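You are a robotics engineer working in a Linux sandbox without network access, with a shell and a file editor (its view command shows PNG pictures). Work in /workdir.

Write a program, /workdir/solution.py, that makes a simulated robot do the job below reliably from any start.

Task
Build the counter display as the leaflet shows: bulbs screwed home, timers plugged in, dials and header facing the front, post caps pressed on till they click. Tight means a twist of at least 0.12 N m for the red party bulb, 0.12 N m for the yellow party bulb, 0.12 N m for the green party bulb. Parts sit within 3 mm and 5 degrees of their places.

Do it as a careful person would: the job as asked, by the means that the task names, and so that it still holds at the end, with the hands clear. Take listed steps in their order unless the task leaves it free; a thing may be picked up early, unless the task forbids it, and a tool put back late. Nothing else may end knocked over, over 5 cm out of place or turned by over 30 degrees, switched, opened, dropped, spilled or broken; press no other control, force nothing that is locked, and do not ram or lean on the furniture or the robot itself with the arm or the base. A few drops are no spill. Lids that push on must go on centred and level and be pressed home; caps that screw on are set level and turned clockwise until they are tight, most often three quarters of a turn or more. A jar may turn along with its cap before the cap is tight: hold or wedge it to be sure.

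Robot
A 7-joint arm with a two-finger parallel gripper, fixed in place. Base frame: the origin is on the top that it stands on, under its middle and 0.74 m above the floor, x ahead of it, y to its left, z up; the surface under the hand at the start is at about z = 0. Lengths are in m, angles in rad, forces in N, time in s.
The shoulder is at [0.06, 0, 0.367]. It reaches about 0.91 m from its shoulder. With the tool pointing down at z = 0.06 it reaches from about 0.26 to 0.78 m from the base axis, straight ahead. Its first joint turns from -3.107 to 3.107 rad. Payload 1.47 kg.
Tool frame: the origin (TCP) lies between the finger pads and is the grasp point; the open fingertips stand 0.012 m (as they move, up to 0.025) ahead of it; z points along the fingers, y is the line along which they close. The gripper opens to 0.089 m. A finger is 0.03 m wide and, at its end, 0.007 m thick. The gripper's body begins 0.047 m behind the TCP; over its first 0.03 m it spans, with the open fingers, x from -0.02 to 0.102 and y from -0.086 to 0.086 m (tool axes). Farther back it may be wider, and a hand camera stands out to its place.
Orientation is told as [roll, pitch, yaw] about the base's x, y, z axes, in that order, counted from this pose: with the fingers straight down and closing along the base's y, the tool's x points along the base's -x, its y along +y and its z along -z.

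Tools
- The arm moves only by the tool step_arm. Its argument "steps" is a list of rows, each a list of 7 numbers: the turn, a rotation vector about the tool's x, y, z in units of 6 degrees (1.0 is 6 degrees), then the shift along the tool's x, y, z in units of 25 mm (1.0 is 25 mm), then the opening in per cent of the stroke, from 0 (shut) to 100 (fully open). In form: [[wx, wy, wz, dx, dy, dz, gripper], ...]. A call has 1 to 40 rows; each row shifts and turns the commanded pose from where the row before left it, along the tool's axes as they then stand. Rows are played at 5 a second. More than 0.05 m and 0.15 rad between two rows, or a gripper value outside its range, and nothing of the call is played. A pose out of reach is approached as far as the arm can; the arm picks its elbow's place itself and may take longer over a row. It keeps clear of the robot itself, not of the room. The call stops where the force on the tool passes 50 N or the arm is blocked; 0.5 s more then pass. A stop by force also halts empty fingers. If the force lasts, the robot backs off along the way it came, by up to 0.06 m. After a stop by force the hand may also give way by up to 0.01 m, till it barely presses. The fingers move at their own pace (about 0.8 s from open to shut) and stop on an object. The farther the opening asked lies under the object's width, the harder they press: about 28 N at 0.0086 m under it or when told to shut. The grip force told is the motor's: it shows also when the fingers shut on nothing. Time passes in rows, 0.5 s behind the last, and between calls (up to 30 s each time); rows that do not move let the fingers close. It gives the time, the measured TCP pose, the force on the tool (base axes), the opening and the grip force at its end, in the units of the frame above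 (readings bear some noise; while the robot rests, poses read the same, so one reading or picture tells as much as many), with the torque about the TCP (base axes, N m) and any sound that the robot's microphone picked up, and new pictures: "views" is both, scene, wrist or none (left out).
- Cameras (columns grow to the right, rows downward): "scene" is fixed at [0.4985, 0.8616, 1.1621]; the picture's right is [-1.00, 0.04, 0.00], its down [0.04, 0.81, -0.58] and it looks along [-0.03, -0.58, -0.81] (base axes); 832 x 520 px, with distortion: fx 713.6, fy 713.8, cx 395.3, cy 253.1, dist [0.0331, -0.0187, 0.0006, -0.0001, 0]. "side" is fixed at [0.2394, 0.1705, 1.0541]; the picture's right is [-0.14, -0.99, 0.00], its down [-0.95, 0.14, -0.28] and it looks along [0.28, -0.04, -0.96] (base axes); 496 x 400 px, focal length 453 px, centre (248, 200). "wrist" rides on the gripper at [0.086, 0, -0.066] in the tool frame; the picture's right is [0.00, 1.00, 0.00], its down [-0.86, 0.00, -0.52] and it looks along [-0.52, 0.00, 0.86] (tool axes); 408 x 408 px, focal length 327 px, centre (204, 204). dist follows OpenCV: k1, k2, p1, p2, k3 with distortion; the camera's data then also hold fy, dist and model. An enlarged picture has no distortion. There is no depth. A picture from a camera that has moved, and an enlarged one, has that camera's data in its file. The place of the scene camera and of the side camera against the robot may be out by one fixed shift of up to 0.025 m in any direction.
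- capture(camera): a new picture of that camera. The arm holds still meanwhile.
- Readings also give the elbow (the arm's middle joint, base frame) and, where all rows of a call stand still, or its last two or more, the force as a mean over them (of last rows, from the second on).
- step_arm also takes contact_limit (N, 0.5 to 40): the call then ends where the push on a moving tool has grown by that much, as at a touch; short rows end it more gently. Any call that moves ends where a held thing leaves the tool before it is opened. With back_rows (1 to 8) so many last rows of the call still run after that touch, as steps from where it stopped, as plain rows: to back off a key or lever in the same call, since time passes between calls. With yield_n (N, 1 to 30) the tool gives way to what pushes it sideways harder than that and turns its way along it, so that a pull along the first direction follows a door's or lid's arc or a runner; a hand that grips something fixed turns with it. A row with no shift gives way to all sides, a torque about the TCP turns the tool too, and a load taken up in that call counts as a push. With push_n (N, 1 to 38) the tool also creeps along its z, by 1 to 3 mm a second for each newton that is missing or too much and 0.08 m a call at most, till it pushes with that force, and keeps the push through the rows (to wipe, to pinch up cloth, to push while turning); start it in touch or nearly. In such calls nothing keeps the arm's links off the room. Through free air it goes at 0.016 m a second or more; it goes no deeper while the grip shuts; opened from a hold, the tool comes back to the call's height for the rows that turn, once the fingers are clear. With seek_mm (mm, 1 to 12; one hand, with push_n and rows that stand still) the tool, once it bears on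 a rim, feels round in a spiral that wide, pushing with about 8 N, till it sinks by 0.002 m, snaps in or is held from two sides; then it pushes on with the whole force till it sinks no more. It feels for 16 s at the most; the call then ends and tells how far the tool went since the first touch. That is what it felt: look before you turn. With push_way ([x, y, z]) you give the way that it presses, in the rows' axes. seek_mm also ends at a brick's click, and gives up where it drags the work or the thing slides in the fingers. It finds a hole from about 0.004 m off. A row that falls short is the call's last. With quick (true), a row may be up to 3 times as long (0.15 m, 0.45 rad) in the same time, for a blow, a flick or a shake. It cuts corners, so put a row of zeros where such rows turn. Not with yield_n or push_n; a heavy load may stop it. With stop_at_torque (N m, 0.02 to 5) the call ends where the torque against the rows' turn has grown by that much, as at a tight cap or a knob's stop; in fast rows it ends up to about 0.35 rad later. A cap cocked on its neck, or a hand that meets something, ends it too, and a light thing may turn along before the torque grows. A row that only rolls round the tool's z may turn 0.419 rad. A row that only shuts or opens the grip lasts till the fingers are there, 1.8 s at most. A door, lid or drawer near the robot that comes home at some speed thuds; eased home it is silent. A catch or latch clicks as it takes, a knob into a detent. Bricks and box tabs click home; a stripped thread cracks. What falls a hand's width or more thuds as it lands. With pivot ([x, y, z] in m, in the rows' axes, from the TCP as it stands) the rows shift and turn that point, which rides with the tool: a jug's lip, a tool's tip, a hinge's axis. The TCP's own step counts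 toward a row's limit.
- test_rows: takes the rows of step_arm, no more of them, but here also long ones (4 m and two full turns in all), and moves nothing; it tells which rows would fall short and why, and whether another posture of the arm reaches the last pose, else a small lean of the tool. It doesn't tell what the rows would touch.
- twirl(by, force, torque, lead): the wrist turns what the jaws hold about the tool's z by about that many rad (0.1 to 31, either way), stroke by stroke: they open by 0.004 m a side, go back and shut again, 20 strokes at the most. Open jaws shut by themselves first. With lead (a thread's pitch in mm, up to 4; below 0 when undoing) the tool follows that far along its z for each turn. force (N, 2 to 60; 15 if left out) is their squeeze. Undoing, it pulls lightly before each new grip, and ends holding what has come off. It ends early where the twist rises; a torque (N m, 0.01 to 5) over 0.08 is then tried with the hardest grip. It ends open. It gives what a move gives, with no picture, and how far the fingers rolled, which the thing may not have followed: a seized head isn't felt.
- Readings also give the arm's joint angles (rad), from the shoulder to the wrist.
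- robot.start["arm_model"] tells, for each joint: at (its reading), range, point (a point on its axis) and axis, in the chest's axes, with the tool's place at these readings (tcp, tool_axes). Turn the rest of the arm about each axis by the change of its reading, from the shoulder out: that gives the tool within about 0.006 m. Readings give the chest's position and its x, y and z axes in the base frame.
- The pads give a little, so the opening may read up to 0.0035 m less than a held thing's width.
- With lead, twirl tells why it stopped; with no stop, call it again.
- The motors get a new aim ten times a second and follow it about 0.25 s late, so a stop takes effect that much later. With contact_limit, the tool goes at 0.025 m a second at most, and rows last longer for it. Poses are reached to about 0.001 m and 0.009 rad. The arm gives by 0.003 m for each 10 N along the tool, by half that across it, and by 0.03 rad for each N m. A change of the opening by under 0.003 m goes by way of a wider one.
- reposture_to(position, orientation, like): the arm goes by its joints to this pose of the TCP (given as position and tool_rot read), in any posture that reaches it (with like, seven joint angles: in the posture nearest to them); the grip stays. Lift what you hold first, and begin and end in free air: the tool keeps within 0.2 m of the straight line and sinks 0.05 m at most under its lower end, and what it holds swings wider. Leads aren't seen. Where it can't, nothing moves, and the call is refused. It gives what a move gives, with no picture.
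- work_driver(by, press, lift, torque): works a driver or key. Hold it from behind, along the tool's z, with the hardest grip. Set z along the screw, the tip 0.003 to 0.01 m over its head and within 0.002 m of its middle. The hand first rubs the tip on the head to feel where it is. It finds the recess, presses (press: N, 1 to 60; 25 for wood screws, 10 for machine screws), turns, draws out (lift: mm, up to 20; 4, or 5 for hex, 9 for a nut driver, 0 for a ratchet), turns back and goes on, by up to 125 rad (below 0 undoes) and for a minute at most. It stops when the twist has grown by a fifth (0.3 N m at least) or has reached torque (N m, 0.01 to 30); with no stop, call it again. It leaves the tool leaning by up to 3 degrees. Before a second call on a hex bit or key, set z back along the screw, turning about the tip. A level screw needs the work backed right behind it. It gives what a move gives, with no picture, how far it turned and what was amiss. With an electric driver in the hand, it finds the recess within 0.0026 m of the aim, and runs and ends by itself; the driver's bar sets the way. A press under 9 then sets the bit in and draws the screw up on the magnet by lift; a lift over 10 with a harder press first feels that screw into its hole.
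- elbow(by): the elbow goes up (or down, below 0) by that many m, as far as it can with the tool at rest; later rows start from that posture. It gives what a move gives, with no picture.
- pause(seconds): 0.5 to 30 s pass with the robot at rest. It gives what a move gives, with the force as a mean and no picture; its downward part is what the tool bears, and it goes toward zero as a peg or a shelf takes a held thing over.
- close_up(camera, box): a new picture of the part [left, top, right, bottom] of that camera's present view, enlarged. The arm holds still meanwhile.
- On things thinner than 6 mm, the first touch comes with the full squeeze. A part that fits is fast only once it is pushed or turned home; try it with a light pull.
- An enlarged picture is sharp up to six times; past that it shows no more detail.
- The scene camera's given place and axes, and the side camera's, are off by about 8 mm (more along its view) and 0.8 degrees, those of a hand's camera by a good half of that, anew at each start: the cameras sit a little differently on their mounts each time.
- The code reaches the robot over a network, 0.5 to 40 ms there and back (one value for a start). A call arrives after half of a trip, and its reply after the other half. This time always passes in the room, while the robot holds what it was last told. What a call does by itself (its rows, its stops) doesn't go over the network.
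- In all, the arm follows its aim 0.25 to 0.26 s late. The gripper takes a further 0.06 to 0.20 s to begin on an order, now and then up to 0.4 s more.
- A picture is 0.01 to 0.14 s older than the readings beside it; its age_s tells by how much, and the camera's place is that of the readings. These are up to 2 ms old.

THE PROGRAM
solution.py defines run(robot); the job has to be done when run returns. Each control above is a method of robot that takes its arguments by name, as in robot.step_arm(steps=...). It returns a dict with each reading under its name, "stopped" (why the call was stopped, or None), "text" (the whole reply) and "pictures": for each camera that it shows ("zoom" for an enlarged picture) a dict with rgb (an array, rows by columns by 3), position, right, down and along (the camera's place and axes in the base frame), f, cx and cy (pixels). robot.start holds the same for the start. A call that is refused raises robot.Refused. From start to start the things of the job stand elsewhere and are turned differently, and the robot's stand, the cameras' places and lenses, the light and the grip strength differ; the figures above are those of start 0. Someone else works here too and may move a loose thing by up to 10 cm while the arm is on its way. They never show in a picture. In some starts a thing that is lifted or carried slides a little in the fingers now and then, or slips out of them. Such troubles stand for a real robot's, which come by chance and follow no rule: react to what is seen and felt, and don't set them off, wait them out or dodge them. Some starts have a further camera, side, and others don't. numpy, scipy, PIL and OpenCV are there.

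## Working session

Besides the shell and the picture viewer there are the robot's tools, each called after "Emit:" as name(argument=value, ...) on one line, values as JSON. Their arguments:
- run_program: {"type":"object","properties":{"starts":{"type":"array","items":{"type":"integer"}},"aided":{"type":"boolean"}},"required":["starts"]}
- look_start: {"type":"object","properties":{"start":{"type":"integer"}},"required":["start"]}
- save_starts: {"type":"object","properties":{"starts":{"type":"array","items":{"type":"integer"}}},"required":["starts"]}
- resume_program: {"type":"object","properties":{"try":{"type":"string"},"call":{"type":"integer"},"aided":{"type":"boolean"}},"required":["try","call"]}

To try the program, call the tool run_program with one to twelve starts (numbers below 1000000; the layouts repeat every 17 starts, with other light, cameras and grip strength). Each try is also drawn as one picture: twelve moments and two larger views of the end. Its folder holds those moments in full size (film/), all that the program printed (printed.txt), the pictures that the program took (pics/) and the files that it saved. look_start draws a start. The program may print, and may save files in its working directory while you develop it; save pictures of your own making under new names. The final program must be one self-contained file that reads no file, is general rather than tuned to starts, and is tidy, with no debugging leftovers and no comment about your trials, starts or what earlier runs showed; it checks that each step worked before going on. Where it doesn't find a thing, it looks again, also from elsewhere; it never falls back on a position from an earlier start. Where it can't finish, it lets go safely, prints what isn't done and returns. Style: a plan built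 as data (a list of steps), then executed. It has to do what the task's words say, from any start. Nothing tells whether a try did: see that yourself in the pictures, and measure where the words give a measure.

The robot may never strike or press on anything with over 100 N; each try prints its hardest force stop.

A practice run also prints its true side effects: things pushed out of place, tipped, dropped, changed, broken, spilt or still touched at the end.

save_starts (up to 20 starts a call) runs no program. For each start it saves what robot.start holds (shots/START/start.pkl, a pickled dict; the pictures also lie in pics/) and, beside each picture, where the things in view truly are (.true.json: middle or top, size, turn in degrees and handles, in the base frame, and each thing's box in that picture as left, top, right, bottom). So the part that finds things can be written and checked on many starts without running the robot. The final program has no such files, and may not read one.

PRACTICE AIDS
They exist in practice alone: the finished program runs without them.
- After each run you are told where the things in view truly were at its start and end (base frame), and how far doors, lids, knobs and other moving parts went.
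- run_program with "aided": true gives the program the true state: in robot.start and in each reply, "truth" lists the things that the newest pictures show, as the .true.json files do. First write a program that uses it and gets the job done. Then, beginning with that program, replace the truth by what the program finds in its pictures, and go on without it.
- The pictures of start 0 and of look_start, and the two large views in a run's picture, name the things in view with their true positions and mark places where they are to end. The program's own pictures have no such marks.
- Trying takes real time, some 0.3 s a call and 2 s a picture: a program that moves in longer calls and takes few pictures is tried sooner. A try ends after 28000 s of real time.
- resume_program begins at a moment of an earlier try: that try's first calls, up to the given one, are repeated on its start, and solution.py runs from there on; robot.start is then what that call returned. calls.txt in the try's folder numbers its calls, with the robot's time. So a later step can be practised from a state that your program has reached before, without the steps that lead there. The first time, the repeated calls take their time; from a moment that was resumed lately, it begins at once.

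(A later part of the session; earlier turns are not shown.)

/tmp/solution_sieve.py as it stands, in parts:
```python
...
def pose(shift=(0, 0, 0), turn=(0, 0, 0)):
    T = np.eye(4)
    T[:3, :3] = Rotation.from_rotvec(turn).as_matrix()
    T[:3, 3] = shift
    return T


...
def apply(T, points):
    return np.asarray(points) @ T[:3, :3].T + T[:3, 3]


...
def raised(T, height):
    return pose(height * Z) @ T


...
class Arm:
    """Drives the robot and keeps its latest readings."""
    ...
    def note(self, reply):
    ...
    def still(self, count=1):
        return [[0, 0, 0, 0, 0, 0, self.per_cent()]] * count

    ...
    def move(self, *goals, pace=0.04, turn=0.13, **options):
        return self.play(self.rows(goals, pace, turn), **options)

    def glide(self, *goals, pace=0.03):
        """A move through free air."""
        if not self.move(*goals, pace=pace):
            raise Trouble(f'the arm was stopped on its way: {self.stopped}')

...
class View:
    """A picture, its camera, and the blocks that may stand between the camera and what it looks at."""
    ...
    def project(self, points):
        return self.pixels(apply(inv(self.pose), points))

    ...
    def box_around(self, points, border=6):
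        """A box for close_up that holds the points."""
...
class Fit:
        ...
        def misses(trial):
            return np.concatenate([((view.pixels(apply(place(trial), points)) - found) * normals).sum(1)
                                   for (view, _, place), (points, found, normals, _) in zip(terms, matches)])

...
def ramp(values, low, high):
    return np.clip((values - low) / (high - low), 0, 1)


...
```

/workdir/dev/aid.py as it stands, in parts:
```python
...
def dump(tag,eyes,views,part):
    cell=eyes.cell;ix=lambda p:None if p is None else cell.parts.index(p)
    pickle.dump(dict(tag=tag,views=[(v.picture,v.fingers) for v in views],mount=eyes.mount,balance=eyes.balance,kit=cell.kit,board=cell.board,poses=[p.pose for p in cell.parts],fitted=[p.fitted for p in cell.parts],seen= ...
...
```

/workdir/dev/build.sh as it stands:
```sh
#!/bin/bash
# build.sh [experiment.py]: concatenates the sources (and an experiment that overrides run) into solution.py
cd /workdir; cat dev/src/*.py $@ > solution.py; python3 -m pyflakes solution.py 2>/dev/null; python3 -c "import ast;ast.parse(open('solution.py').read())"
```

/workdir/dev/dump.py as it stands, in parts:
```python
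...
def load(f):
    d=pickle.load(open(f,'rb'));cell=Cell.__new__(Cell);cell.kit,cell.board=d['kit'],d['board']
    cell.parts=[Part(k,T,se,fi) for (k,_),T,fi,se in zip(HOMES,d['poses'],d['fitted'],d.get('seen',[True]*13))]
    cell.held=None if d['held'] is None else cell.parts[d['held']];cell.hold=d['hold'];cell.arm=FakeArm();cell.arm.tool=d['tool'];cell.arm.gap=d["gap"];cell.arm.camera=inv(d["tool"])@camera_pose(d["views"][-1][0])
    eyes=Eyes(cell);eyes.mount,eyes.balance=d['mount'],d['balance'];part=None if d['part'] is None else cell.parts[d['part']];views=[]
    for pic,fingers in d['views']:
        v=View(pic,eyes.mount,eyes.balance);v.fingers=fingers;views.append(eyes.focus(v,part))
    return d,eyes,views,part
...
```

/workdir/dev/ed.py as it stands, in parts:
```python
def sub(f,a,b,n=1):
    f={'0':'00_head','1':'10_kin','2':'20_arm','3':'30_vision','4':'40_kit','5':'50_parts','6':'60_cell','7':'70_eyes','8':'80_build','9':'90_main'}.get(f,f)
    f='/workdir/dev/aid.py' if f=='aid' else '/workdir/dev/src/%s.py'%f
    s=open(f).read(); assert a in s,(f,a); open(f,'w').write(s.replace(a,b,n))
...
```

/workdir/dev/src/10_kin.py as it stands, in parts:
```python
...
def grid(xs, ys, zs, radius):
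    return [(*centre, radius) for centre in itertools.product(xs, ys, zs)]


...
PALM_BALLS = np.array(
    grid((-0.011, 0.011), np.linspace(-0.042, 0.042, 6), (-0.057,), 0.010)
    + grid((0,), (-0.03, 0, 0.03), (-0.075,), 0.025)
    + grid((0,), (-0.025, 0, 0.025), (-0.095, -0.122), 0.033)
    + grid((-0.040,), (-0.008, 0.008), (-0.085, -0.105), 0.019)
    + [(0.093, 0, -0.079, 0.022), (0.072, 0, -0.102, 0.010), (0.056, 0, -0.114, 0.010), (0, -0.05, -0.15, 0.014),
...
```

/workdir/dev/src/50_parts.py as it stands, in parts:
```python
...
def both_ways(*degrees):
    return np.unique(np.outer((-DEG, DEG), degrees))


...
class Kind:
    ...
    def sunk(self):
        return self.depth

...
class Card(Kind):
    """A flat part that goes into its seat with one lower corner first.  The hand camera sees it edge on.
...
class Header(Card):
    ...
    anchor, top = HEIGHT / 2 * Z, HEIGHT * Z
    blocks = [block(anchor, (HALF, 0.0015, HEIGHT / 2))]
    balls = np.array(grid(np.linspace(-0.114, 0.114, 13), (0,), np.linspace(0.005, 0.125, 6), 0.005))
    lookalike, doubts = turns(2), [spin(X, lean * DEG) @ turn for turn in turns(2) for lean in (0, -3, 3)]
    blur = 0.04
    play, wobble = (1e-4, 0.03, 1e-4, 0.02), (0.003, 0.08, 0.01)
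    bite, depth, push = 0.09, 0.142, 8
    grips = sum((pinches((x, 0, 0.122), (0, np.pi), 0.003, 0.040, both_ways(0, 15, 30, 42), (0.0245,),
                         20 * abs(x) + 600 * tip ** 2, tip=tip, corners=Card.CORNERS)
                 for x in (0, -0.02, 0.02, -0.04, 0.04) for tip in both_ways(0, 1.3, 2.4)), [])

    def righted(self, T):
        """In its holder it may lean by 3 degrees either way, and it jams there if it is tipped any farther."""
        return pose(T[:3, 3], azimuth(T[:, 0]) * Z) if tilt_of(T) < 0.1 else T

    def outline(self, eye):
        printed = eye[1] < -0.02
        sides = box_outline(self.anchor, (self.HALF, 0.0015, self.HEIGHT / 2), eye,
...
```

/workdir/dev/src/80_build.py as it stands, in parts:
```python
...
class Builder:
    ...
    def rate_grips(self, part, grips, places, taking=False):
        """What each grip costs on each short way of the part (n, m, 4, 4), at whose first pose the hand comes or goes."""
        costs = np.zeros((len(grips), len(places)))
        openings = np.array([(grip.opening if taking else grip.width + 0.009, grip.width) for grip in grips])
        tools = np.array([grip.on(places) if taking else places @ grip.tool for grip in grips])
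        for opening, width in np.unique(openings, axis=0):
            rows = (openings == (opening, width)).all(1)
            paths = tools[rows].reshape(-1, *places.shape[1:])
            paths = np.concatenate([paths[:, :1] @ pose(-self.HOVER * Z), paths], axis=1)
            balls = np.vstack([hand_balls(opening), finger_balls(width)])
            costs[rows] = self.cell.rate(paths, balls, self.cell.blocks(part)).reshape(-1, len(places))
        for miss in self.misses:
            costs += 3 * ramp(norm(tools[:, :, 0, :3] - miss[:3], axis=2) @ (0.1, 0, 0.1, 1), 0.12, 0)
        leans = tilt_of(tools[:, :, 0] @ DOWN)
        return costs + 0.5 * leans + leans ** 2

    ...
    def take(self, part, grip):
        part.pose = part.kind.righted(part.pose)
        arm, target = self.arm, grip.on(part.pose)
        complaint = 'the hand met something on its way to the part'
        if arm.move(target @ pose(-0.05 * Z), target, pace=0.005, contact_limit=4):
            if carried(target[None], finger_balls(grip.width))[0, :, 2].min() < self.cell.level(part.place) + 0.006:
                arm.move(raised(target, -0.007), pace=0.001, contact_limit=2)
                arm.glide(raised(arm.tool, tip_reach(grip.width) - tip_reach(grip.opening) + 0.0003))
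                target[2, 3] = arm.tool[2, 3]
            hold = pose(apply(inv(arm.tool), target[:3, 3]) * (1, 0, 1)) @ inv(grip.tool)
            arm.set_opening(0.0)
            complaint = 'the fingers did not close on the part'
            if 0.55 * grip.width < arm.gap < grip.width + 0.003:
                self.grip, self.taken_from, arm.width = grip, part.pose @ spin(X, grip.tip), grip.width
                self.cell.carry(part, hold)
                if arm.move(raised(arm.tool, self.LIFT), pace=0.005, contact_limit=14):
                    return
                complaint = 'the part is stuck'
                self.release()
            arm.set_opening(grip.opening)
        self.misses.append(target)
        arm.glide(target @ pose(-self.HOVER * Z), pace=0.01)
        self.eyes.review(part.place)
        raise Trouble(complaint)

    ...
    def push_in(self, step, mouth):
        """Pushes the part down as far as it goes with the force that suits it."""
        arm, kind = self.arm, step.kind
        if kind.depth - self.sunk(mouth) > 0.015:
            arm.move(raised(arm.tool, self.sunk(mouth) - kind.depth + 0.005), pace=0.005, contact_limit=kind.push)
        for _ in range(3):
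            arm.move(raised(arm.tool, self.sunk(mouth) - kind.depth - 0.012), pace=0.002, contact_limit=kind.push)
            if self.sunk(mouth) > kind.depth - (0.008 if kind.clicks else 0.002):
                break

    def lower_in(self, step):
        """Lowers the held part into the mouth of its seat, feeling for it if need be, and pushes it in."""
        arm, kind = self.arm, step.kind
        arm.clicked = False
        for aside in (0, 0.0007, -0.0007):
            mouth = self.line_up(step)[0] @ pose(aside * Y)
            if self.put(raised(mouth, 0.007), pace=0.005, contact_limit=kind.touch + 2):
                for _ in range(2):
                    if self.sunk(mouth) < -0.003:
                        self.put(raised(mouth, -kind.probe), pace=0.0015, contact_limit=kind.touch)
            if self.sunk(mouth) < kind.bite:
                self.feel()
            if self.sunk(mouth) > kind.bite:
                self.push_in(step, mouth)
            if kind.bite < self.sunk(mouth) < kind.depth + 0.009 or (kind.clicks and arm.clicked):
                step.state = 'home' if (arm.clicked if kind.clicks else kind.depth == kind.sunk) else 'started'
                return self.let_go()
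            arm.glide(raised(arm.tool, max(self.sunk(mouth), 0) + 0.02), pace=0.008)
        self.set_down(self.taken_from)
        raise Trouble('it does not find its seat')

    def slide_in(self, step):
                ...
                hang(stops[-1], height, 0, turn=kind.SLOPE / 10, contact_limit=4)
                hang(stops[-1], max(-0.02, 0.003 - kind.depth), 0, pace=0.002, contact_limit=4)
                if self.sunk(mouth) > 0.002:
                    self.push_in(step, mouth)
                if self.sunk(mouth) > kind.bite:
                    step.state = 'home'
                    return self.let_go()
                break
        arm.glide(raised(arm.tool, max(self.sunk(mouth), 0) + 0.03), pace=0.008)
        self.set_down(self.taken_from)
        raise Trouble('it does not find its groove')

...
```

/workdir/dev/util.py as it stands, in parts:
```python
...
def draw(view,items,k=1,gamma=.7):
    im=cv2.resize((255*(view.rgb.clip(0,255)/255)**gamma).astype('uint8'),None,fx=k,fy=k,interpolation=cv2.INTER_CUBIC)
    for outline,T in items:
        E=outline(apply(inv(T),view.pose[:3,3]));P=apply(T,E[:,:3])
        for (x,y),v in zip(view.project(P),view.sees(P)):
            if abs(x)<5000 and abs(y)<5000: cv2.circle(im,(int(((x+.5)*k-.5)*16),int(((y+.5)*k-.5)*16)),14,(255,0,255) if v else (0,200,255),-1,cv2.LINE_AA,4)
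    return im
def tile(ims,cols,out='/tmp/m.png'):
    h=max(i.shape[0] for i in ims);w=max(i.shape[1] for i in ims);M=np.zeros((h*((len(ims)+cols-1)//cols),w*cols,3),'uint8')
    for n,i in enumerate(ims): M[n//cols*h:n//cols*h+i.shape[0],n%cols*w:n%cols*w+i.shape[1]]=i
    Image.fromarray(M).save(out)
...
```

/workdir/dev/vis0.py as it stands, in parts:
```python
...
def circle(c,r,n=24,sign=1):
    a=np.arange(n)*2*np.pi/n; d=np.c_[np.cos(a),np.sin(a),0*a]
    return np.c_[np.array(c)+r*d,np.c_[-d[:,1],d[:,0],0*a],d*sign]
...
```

```bash
cd /workdir; cat > dev/exp_look.py <<'EOF'

import pickle
def run(robot):
    arm=Arm(robot)
    print('tool',arm.tool.round(4).tolist(),'force',arm.force,'gap',arm.gap)
    for name in ('scene','side'):
        try: cam=robot.capture(camera=name)['pictures'][name]
        except Exception as e: print(name,e);continue
        v=View(cam);box=v.box_around(apply(arm.tool,[(0,0,0.04),(0.1,0.05,-0.05),(0,-0.06,-0.05),(0,0,-0.12)]))
        p=robot.close_up(camera=name,box=box)['pictures']['zoom']
        pickle.dump((p,arm.tool,arm.gap),open(name+'.pkl','wb'))
    robot.capture(camera='wrist')
    arm.opening=0.0
    for k in range(3):
        arm.move(raised(arm.tool,-0.004),pace=0.001,contact_limit=10)
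        r=robot.step_arm(steps=arm.still(4));arm.note(r)
        print(arm.tool[:3,3].round(4),r['force'],r.get('mean force'),r['ft_torque'])
EOF
bash dev/build.sh dev/exp_look.py
```

```text
(no output)
```

Emit:
resume_program(try="031_start65", call=254, aided=true)

```text
start 65: the program ran to its end; ended at 518 s after 11 calls; force stops 0; side effects: disp bulb0 is still touched; disp ticket0 is still touched; picture: runs/032_start65/film.png
truly, at the start (base frame, m): grooved post middle [0.286, 0.345, 0.098], turned -90.0 degrees; grooved post middle [0.386, 0.345, 0.098], turned -90.0 degrees; header board middle [0.346, 0.415, 0.074], turned 0.0 degrees; red price ticket middle [0.371, 0.265, 0.027], turned -90.0 degrees; yellow price ticket middle [0.441, 0.265, 0.027], turned -90.0 degrees; green price ticket middle [0.301, 0.265, 0.027], turned -90.0 degrees; post cap middle [0.231, 0.336, 0.018], turned -117.0 degrees; post cap middle [0.211, 0.26, 0.018], turned -90.0 degrees; red party bulb middle [0.432, -0.241, 0.048], turned 42.0 degrees; yellow party bulb middle [0.236, -0.225, 0.048], turned -90.0 degrees; green party bulb middle [0.312, -0.244, 0.048], turned 47.0 degrees; dial timer middle [0.271, -0.34, 0.04], turned -90.0 degrees; dial timer middle [0.401, -0.34, 0.04], turned -90.0 degrees; shipping label middle [0.243, 0.565, 0.075], turned -90.0 degrees; display leaflet middle [0.596, 0.02, 0.133], turned -90.0 degrees; label feeder middle [0.269, 0.565, 0.038], turned -90.0 degrees
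truly, at the end (base frame, m): grooved post middle [0.286, 0.345, 0.098], turned -90.0 degrees; grooved post middle [0.386, 0.345, 0.098], turned -90.0 degrees; header board middle [0.346, 0.415, 0.074], turned 0.0 degrees; red price ticket middle [0.192, 0.093, 0.071], turned -90.0 degrees; yellow price ticket middle [0.441, 0.265, 0.027], turned -90.0 degrees; green price ticket middle [0.301, 0.265, 0.027], turned -90.0 degrees; post cap middle [0.231, 0.336, 0.018], turned -117.0 degrees; post cap middle [0.211, 0.26, 0.018], turned -90.0 degrees; red party bulb middle [0.261, 0.092, 0.083], turned 59.0 degrees; yellow party bulb middle [0.261, 0.02, 0.083], turned -59.0 degrees; green party bulb middle [0.261, -0.052, 0.083], turned 49.0 degrees; dial timer middle [0.233, -0.129, 0.066], turned -90.0 degrees; dial timer middle [0.234, 0.169, 0.066], turned -90.0 degrees; display plinth middle [0.256, 0.02, 0.04], turned -90.0 degrees; display kit board middle [0.326, 0.02, 0.019], turned -90.0 degrees; display leaflet middle [0.596, 0.02, 0.133], turned -90.0 degrees
tool [[0.8435, 0.007, -0.5371, 0.2023], [0.0072, -1.0, -0.0016, 0.0928], [-0.5371, -0.0025, -0.8435, 0.0951], [0.0, 0.0, 0.0, 1.0]] force [-1.4  0.7  1.4] gap 0.05
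[0.2019 0.0929 0.0953] [-1.7, 1.3, 3.5] [-1.72, 1.05, 2.35] [-0.02, -0.18, 0.08]
[0.2021 0.093  0.0949] [-1.2, 0.6, 3.8] [-1.61, 0.32, 3.55] [-0.04, -0.24, 0.0]
[0.2021 0.0928 0.0952] [-1.5, 1.6, 4.8] [-1.34, 0.79, 4.6] [-0.02, -0.25, 0.05]
```

```bash
cd /workdir; ls runs/032_start65 runs/032_start65/pics; bash dev/build.sh; cd dev; cat util.py | head -60
```

```text
runs/032_start65:
calls.txt
film
film.png
pics
printed.txt
scene.pkl
side.pkl
solution.py

runs/032_start65/pics:
297_scene.json
297_scene.png
298_zoom.json
298_zoom.png
299_side.json
299_side.png
300_zoom.json
300_zoom.png
301_wrist.json
301_wrist.png
import sys,pickle,time,json,glob; sys.path.insert(0,'/workdir')
from solution import *
from PIL import Image
np.set_printoptions(suppress=True,precision=2,linewidth=170)
def draw(view,items,k=1,gamma=.7):
    im=cv2.resize((255*(view.rgb.clip(0,255)/255)**gamma).astype('uint8'),None,fx=k,fy=k,interpolation=cv2.INTER_CUBIC)
    for outline,T in items:
        E=outline(apply(inv(T),view.pose[:3,3]));P=apply(T,E[:,:3])
        for (x,y),v in zip(view.project(P),view.sees(P)):
            if abs(x)<5000 and abs(y)<5000: cv2.circle(im,(int(((x+.5)*k-.5)*16),int(((y+.5)*k-.5)*16)),14,(255,0,255) if v else (0,200,255),-1,cv2.LINE_AA,4)
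    return im
def tile(ims,cols,out='/tmp/m.png'):
    h=max(i.shape[0] for i in ims);w=max(i.shape[1] for i in ims);M=np.zeros((h*((len(ims)+cols-1)//cols),w*cols,3),'uint8')
    for n,i in enumerate(ims): M[n//cols*h:n//cols*h+i.shape[0],n%cols*w:n%cols*w+i.shape[1]]=i
    Image.fromarray(M).save(out)
LAYOUT={**{s:(.4428,.0809,-135) for s in(0,1,5,8,9,16)},**{s:(.4074,.0452,-135) for s in(6,10,11)},**{s:(.256,.12,-90) for s in(2,4)},**{s:(.256,.32,-90) for s in(3,12,13,15)},7:(.256,-.18,-90),14:(.256,.02,-90)}
def true_kit(s):
    x,y,a=LAYOUT[s%17];return pose((x,y,0),a*DEG*Z)
def draw_match(view,kind,T,size=400):
    seen=inv(view.pose)@T;P,found,N,good=match_edges(view,kind.outline,seen,.0005);at=view.pixels(apply(seen,P));miss=((at-found)*N).sum(1)
    k=4;im=draw(view,[],k)
    for p,g,m in zip(at,good,miss): cv2.circle(im,tuple(np.rint((p+.5)*k-.5).astype(int).tolist()),3,(0,255,0) if g and abs(m)<1 else (255,0,0) if not g else (0,80,255),-1)
    c=(at.max(0)+at.min(0))/2;h=np.ptp(at,axis=0).max()*.55+8;x,y=np.clip((c-h)*k,0,None).astype(int)
    return cv2.resize(im[y:y+int(2*h*k),x:x+int(2*h*k)],(size,size),interpolation=cv2.INTER_AREA)
```

```bash
cd /workdir/dev; cat > t_tmp.py <<'EOF'
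from util import *
ims=[]
for n in('scene','side'):
    p,T,gap=pickle.load(open(f'../runs/032_start65/{n}.pkl','rb'));v=View(p)
    im=draw(v,[],1,.6);im2=im.copy()
    for b in PALM_BALLS:
        c=apply(T,b[:3]);x,y=v.project(c);r=b[3]*v.focal[0]/norm(c-v.pose[:3,3]);cv2.circle(im2,(int(x),int(y)),int(r),(255,0,255),1)
    ims+=[im,im2]
tile(ims,2)
EOF
python t_tmp.py
```

```text
(no output)
```

View /tmp/m.png

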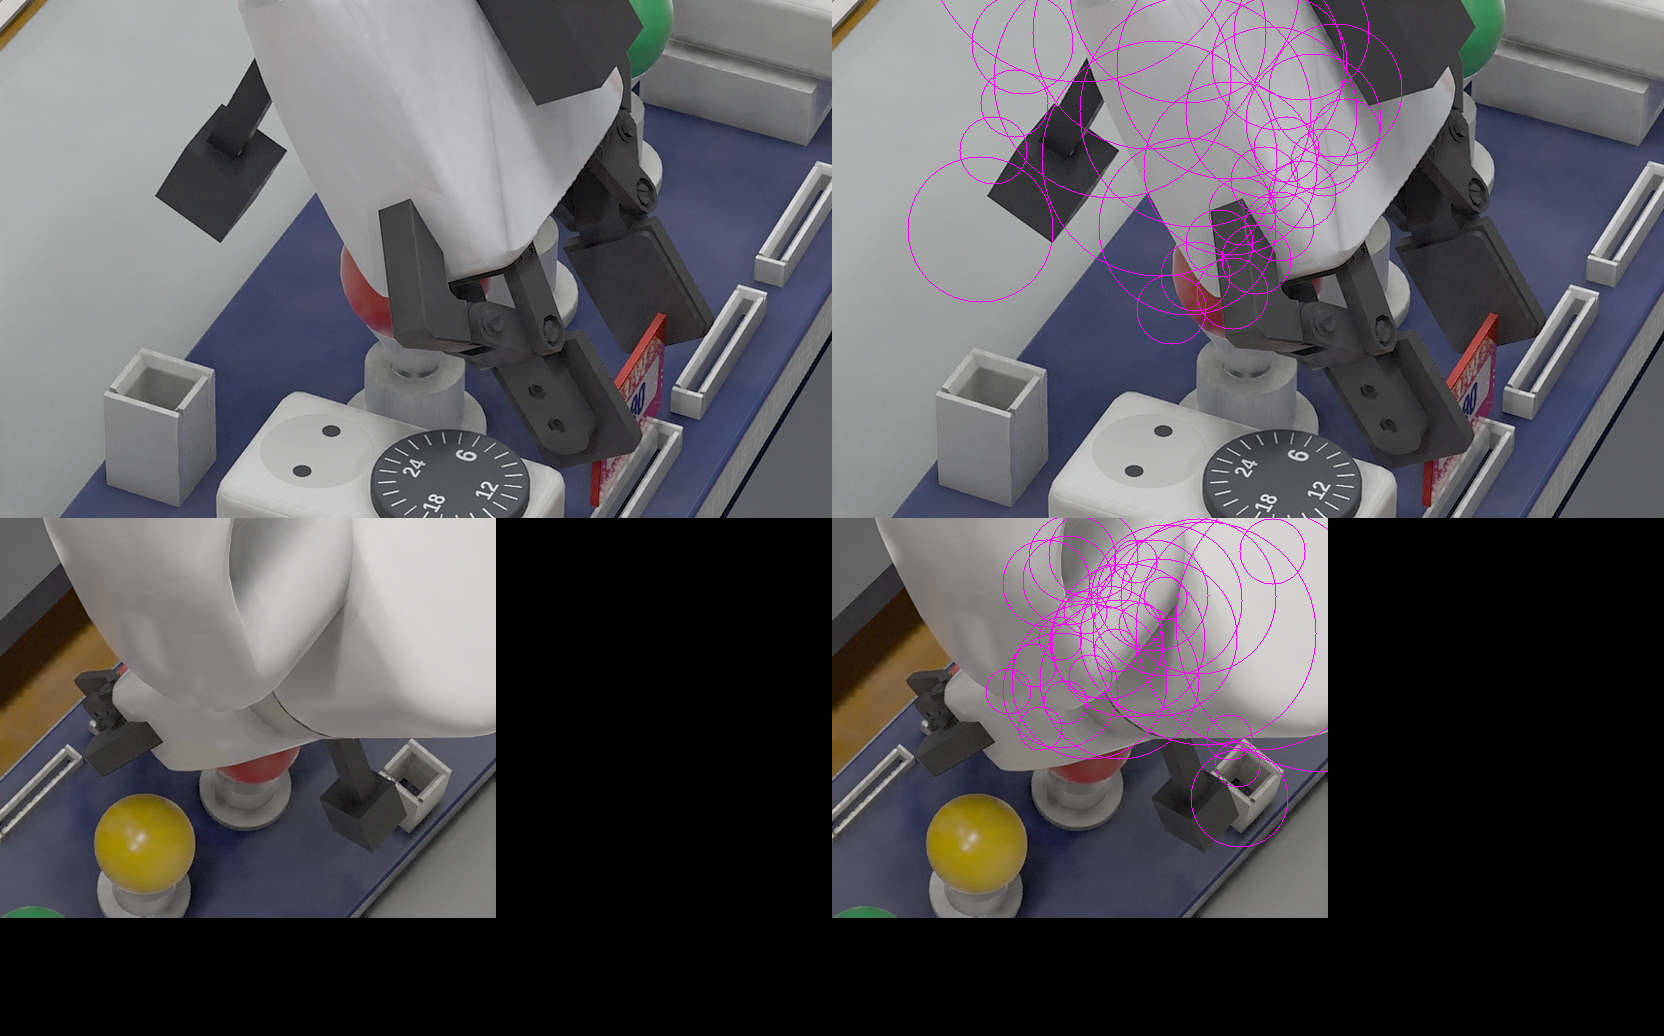

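```bash
cd /workdir/dev; ls ../runs/*/hand.pkl; cat t_hand.py
```

```text
../runs/025_start0/hand.pkl
from util import *
D=pickle.load(open('/workdir/runs/025_start0/hand.pkl','rb'))
ims=[]
for i in map(int,sys.argv[1:]):
    p,T,gap=D[i];v=View(p);im=(255*(v.rgb/255)**.6).astype('uint8').copy()
    B=hand_balls(gap);c=apply(T,B[:,:3]);px=v.project(c);dist=apply(inv(v.pose),c)[:,2]
    for (x,y),r,d in zip(px,B[:,3],dist):
        if r>.008: cv2.circle(im,(int(x),int(y)),int(r*v.focal[0]/d),(255,0,255),1,cv2.LINE_AA)
        else: cv2.circle(im,(int(x),int(y)),1,(0,255,0),-1)
    print(i,gap,im.shape,apply(inv(T),v.pose[:3,3]))
    ims.append(im[:,130:700])
tile(ims,3)
```

```bash
cd /workdir/dev; python t_hand.py 2 7 12 
```

```text
2 0.0399 (518, 832, 3) [-0.81 -0.07 -0.74]
7 0.0399 (518, 832, 3) [-1.1  -0.08  0.01]
12 0.0395 (518, 832, 3) [ 0.08 -0.81 -0.74]
```

View /tmp/m.png

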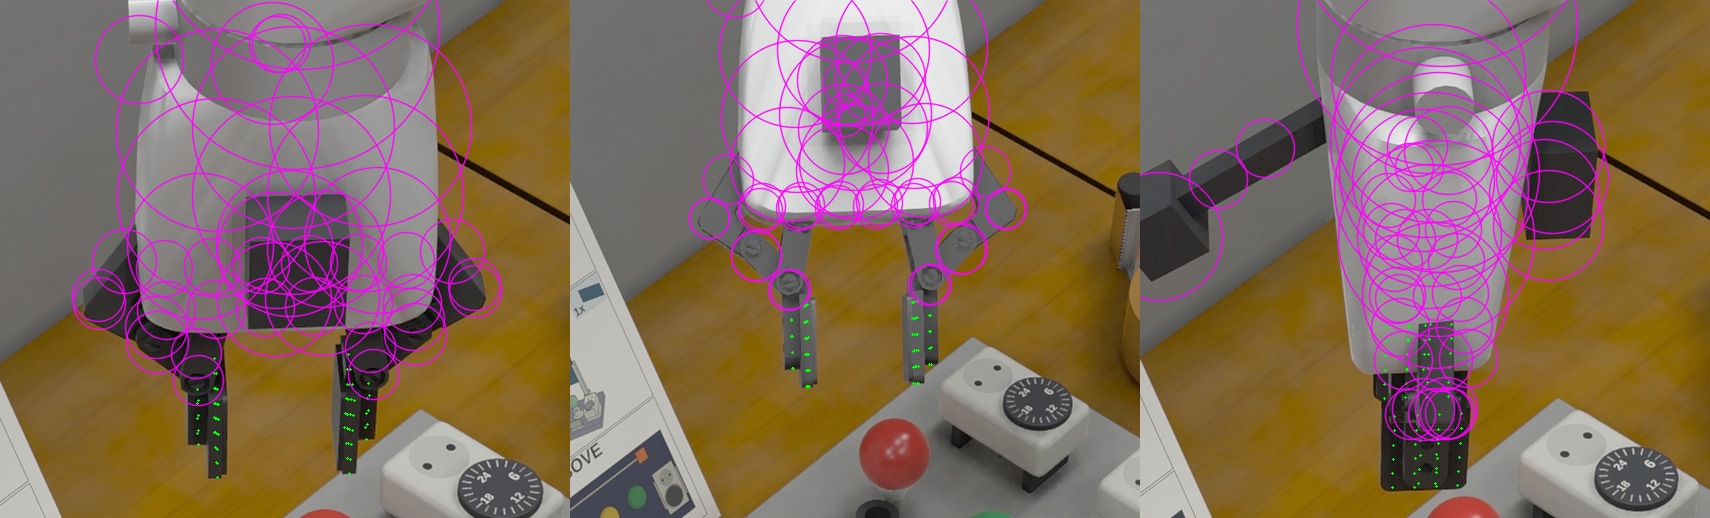

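```bash
cd /workdir/dev; export OMP_NUM_THREADS=1; cat ed.py; cat > /tmp/e.py <<'EOF'
from ed import *
sub('1',"""    grid((-0.011, 0.011), np.linspace(-0.042, 0.042, 6), (-0.057,), 0.010)
    + grid((0,), (-0.03, 0, 0.03), (-0.075,), 0.025)
    + grid((0,), (-0.025, 0, 0.025), (-0.095, -0.122), 0.033)""","""    grid((-0.016, 0.0225), np.linspace(-0.044, 0.044, 9), (-0.052,), 0.006)
    + grid((0.004,), (-0.03, -0.01, 0.01, 0.03), (-0.074,), 0.027)
    + grid((0.002,), (-0.025, 0, 0.025), (-0.095, -0.122), 0.033)""")
sub('5',"""                         20 * abs(x) + 600 * tip ** 2, tip=tip, corners=Card.CORNERS)
                 for x in (0, -0.02, 0.02, -0.04, 0.04) for tip in both_ways(0, 1.3, 2.4)), [])""","""                         20 * abs(x) + cost, tip=tip, corners=Card.CORNERS)
                 for x in (0, -0.02, 0.02, -0.04, 0.04)
                 for degrees, cost in ((0, 0), (1.3, 0.4), (2.4, 1.1), (3, 4)) for tip in both_ways(degrees)), [])""")
EOF
PYTHONPATH=. python /tmp/e.py; cd ..; bash dev/build.sh; cd dev; (python plan_test.py 0 6 2 > /tmp/a.txt &  python plan_test.py 3 7 14 > /tmp/b.txt; wait); cat /tmp/a.txt /tmp/b.txt
```

```text
def sub(f,a,b,n=1):
    f={'0':'00_head','1':'10_kin','2':'20_arm','3':'30_vision','4':'40_kit','5':'50_parts','6':'60_cell','7':'70_eyes','8':'80_build','9':'90_main'}.get(f,f)
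    f='/workdir/dev/aid.py' if f=='aid' else '/workdir/dev/src/%s.py'%f
    s=open(f).read(); assert a in s,(f,a); open(f,'w').write(s.replace(a,b,n))
def cut(f,a,b,new):
    """replace from a up to (not including) b"""
    f={'0':'00_head','1':'10_kin','2':'20_arm','3':'30_vision','4':'40_kit','5':'50_parts','6':'60_cell','7':'70_eyes','8':'80_build','9':'90_main'}.get(f,f)
    f='/workdir/dev/aid.py' if f=='aid' else '/workdir/dev/src/%s.py'%f
    s=open(f).read(); i=s.index(a); j=s.index(b,i) if b else len(s); open(f,'w').write(s[:i]+new+s[j:])
layout 0: bulb lean 0 seat 0 w45 d0 (1s) | screw True 24 52 | bulb lean 15 seat 15 w45 d0 (1s) | screw True 12 46 | bulb lean 0 seat 0 w45 d0 (1s) | screw True 14 44 | timer lean 0 seat 0 w52 d0 (2s) | timer lean 15 seat 15 w52 d7 (1s) | ticket lean 12 seat 12 w3 d10 (1s) | ticket lean 0 seat 0 w3 d10 (1s) | ticket lean 0 seat 0 w3 d10 (1s) | post lean 12 seat 12 w16 d0 (3s) | post lean 12 seat 12 w16 d0 (1s) | header lean 30 seat 30 w3 d19 (1s) | cap lean 0 seat 0 w23 d5 (6s) | cap lean 0 seat 0 w23 d5 (2s) | 
layout 6: bulb lean 0 seat 0 w45 d0 (1s) | screw True 24 48 | bulb lean 15 seat 15 w45 d0 (1s) | screw True 13 44 | bulb lean 0 seat 0 w45 d0 (1s) | screw True 16 38 | timer lean 0 seat 0 w52 d0 (2s) | timer lean 15 seat 15 w52 d7 (1s) | ticket lean 0 seat 0 w3 d10 (1s) | ticket lean 0 seat 0 w3 d10 (1s) | ticket lean 0 seat 0 w3 d10 (1s) | post lean 0 seat 0 w16 d0 (2s) | post lean 0 seat 0 w16 d0 (1s) | header lean 15 seat 15 w3 d4 (2s) | cap lean 0 seat 0 w23 d5 (5s) | cap lean 0 seat 0 w23 d5 (2s) | 
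layout 2: bulb lean 0 seat 0 w45 d0 (2s) | screw True 24 38 | bulb lean 15 seat 15 w45 d0 (2s) | screw True 13 34 | bulb lean 15 seat 15 w45 d0 (1s) | screw True 9 28 | timer lean 0 seat 0 w52 d0 (2s) | timer lean 15 seat 15 w52 d7 (1s) | ticket lean 0 seat 0 w3 d10 (1s) | ticket lean 12 seat 12 w3 d10 (2s) | ticket lean 20 seat 20 w50 d20 (1s) | post lean 0 seat 0 w16 d0 (2s) | post lean 0 seat 0 w16 d0 (2s) | header lean 0 seat 0 w3 d0 (2s) | cap lean 0 seat 0 w23 d5 (3s) | cap lean 0 seat 0 w23 d5 (2s) | 
layout 3: bulb lean 0 seat 0 w45 d0 (1s) | screw True 24 48 | bulb lean 15 seat 15 w45 d0 (1s) | screw True 12 46 | bulb lean 0 seat 0 w45 d0 (2s) | screw True 14 42 | timer lean 0 seat 0 w52 d0 (2s) | timer lean 15 seat 15 w52 d7 (1s) | ticket lean 10 seat 10 w50 d20 (1s) | ticket lean 0 seat 0 w3 d10 (2s) | ticket lean 10 seat 10 w50 d20 (1s) | post lean 0 seat 0 w16 d0 (3s) | post lean 12 seat 12 w16 d0 (1s) | header lean 30 seat 30 w3 d12 (1s) | cap lean 0 seat 0 w23 d5 (5s) | cap lean 0 seat 0 w23 d5 (2s) | 
layout 7: bulb lean 0 seat 0 w45 d0 (2s) | screw True 24 32 | bulb lean 0 seat 0 w45 d0 (2s) | screw True 12 38 | bulb lean 0 seat 0 w45 d0 (2s) | screw True 9 42 | timer lean 15 seat 15 w52 d7 (3s) | timer lean 0 seat 0 w52 d0 (2s) | ticket lean 12 seat 12 w3 d10 (2s) | ticket lean 12 seat 12 w3 d10 (1s) | ticket lean 12 seat 12 w3 d10 (1s) | post lean 0 seat 0 w16 d0 (3s) | post lean 0 seat 0 w16 d0 (1s) | header lean 0 seat 0 w3 d0 (2s) | cap lean 15 seat 15 w23 d10 (3s) | cap lean 15 seat 15 w23 d15 (1s) | 
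layout 14: bulb lean 15 seat 15 w45 d0 (1s) | screw True 24 30 | bulb lean 15 seat 15 w45 d0 (1s) | screw True 8 28 | bulb lean 15 seat 15 w45 d0 (1s) | screw True 9 28 | timer lean 0 seat 0 w52 d0 (2s) | timer lean 15 seat 15 w52 d7 (1s) | ticket lean 24 seat 24 w3 d5 (1s) | ticket lean 20 seat 20 w50 d20 (1s) | ticket lean 20 seat 20 w50 d20 (1s) | post lean 0 seat 0 w16 d0 (3s) | post lean 0 seat 0 w16 d0 (1s) | header lean 0 seat 0 w3 d0 (1s) | cap lean 0 seat 0 w23 d5 (3s) | cap lean 15 seat 15 w23 d10 (2s) | 
```

```bash
cd /workdir/dev; export OMP_NUM_THREADS=1; cat > /tmp/e.py <<'EOF'
from ed import *
sub('8',"""        for miss in self.misses:
            costs += 3 * ramp(""","""        for miss, weight in self.misses:
            costs += weight * ramp(""")
sub('8',"self.misses.append(target)","self.misses.append((target, 3))")
sub('8',"""            arm.glide(raised(arm.tool, max(self.sunk(mouth), 0) + 0.02), pace=0.008)
""","""            self.back_out(mouth)
""")
sub('8',"""        arm.glide(raised(arm.tool, max(self.sunk(mouth), 0) + 0.03), pace=0.008)
""","""        self.back_out(mouth)
""")
sub('8',"""    def lower_in(self, step):""",'''    def back_out(self, mouth):
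        """Lifts the part off a seat that it does not enter, and notes that the hand fared badly there."""
        self.misses.append((raised(mouth, -self.cell.held.kind.depth) @ self.grip.tool, 1))
        self.arm.glide(raised(self.arm.tool, max(self.sunk(mouth), 0) + 0.025), pace=0.008)

    def lower_in(self, step):''')
sub('8',"""        arm, kind = self.arm, step.kind
        if 0 in self.grip.corners:""","""        arm, kind = self.arm, step.kind
        if 0 in self.grip.corners:""")
EOF
PYTHONPATH=. python /tmp/e.py; cd ..; bash dev/build.sh dev/aid.py
```

```text
(no output)
```

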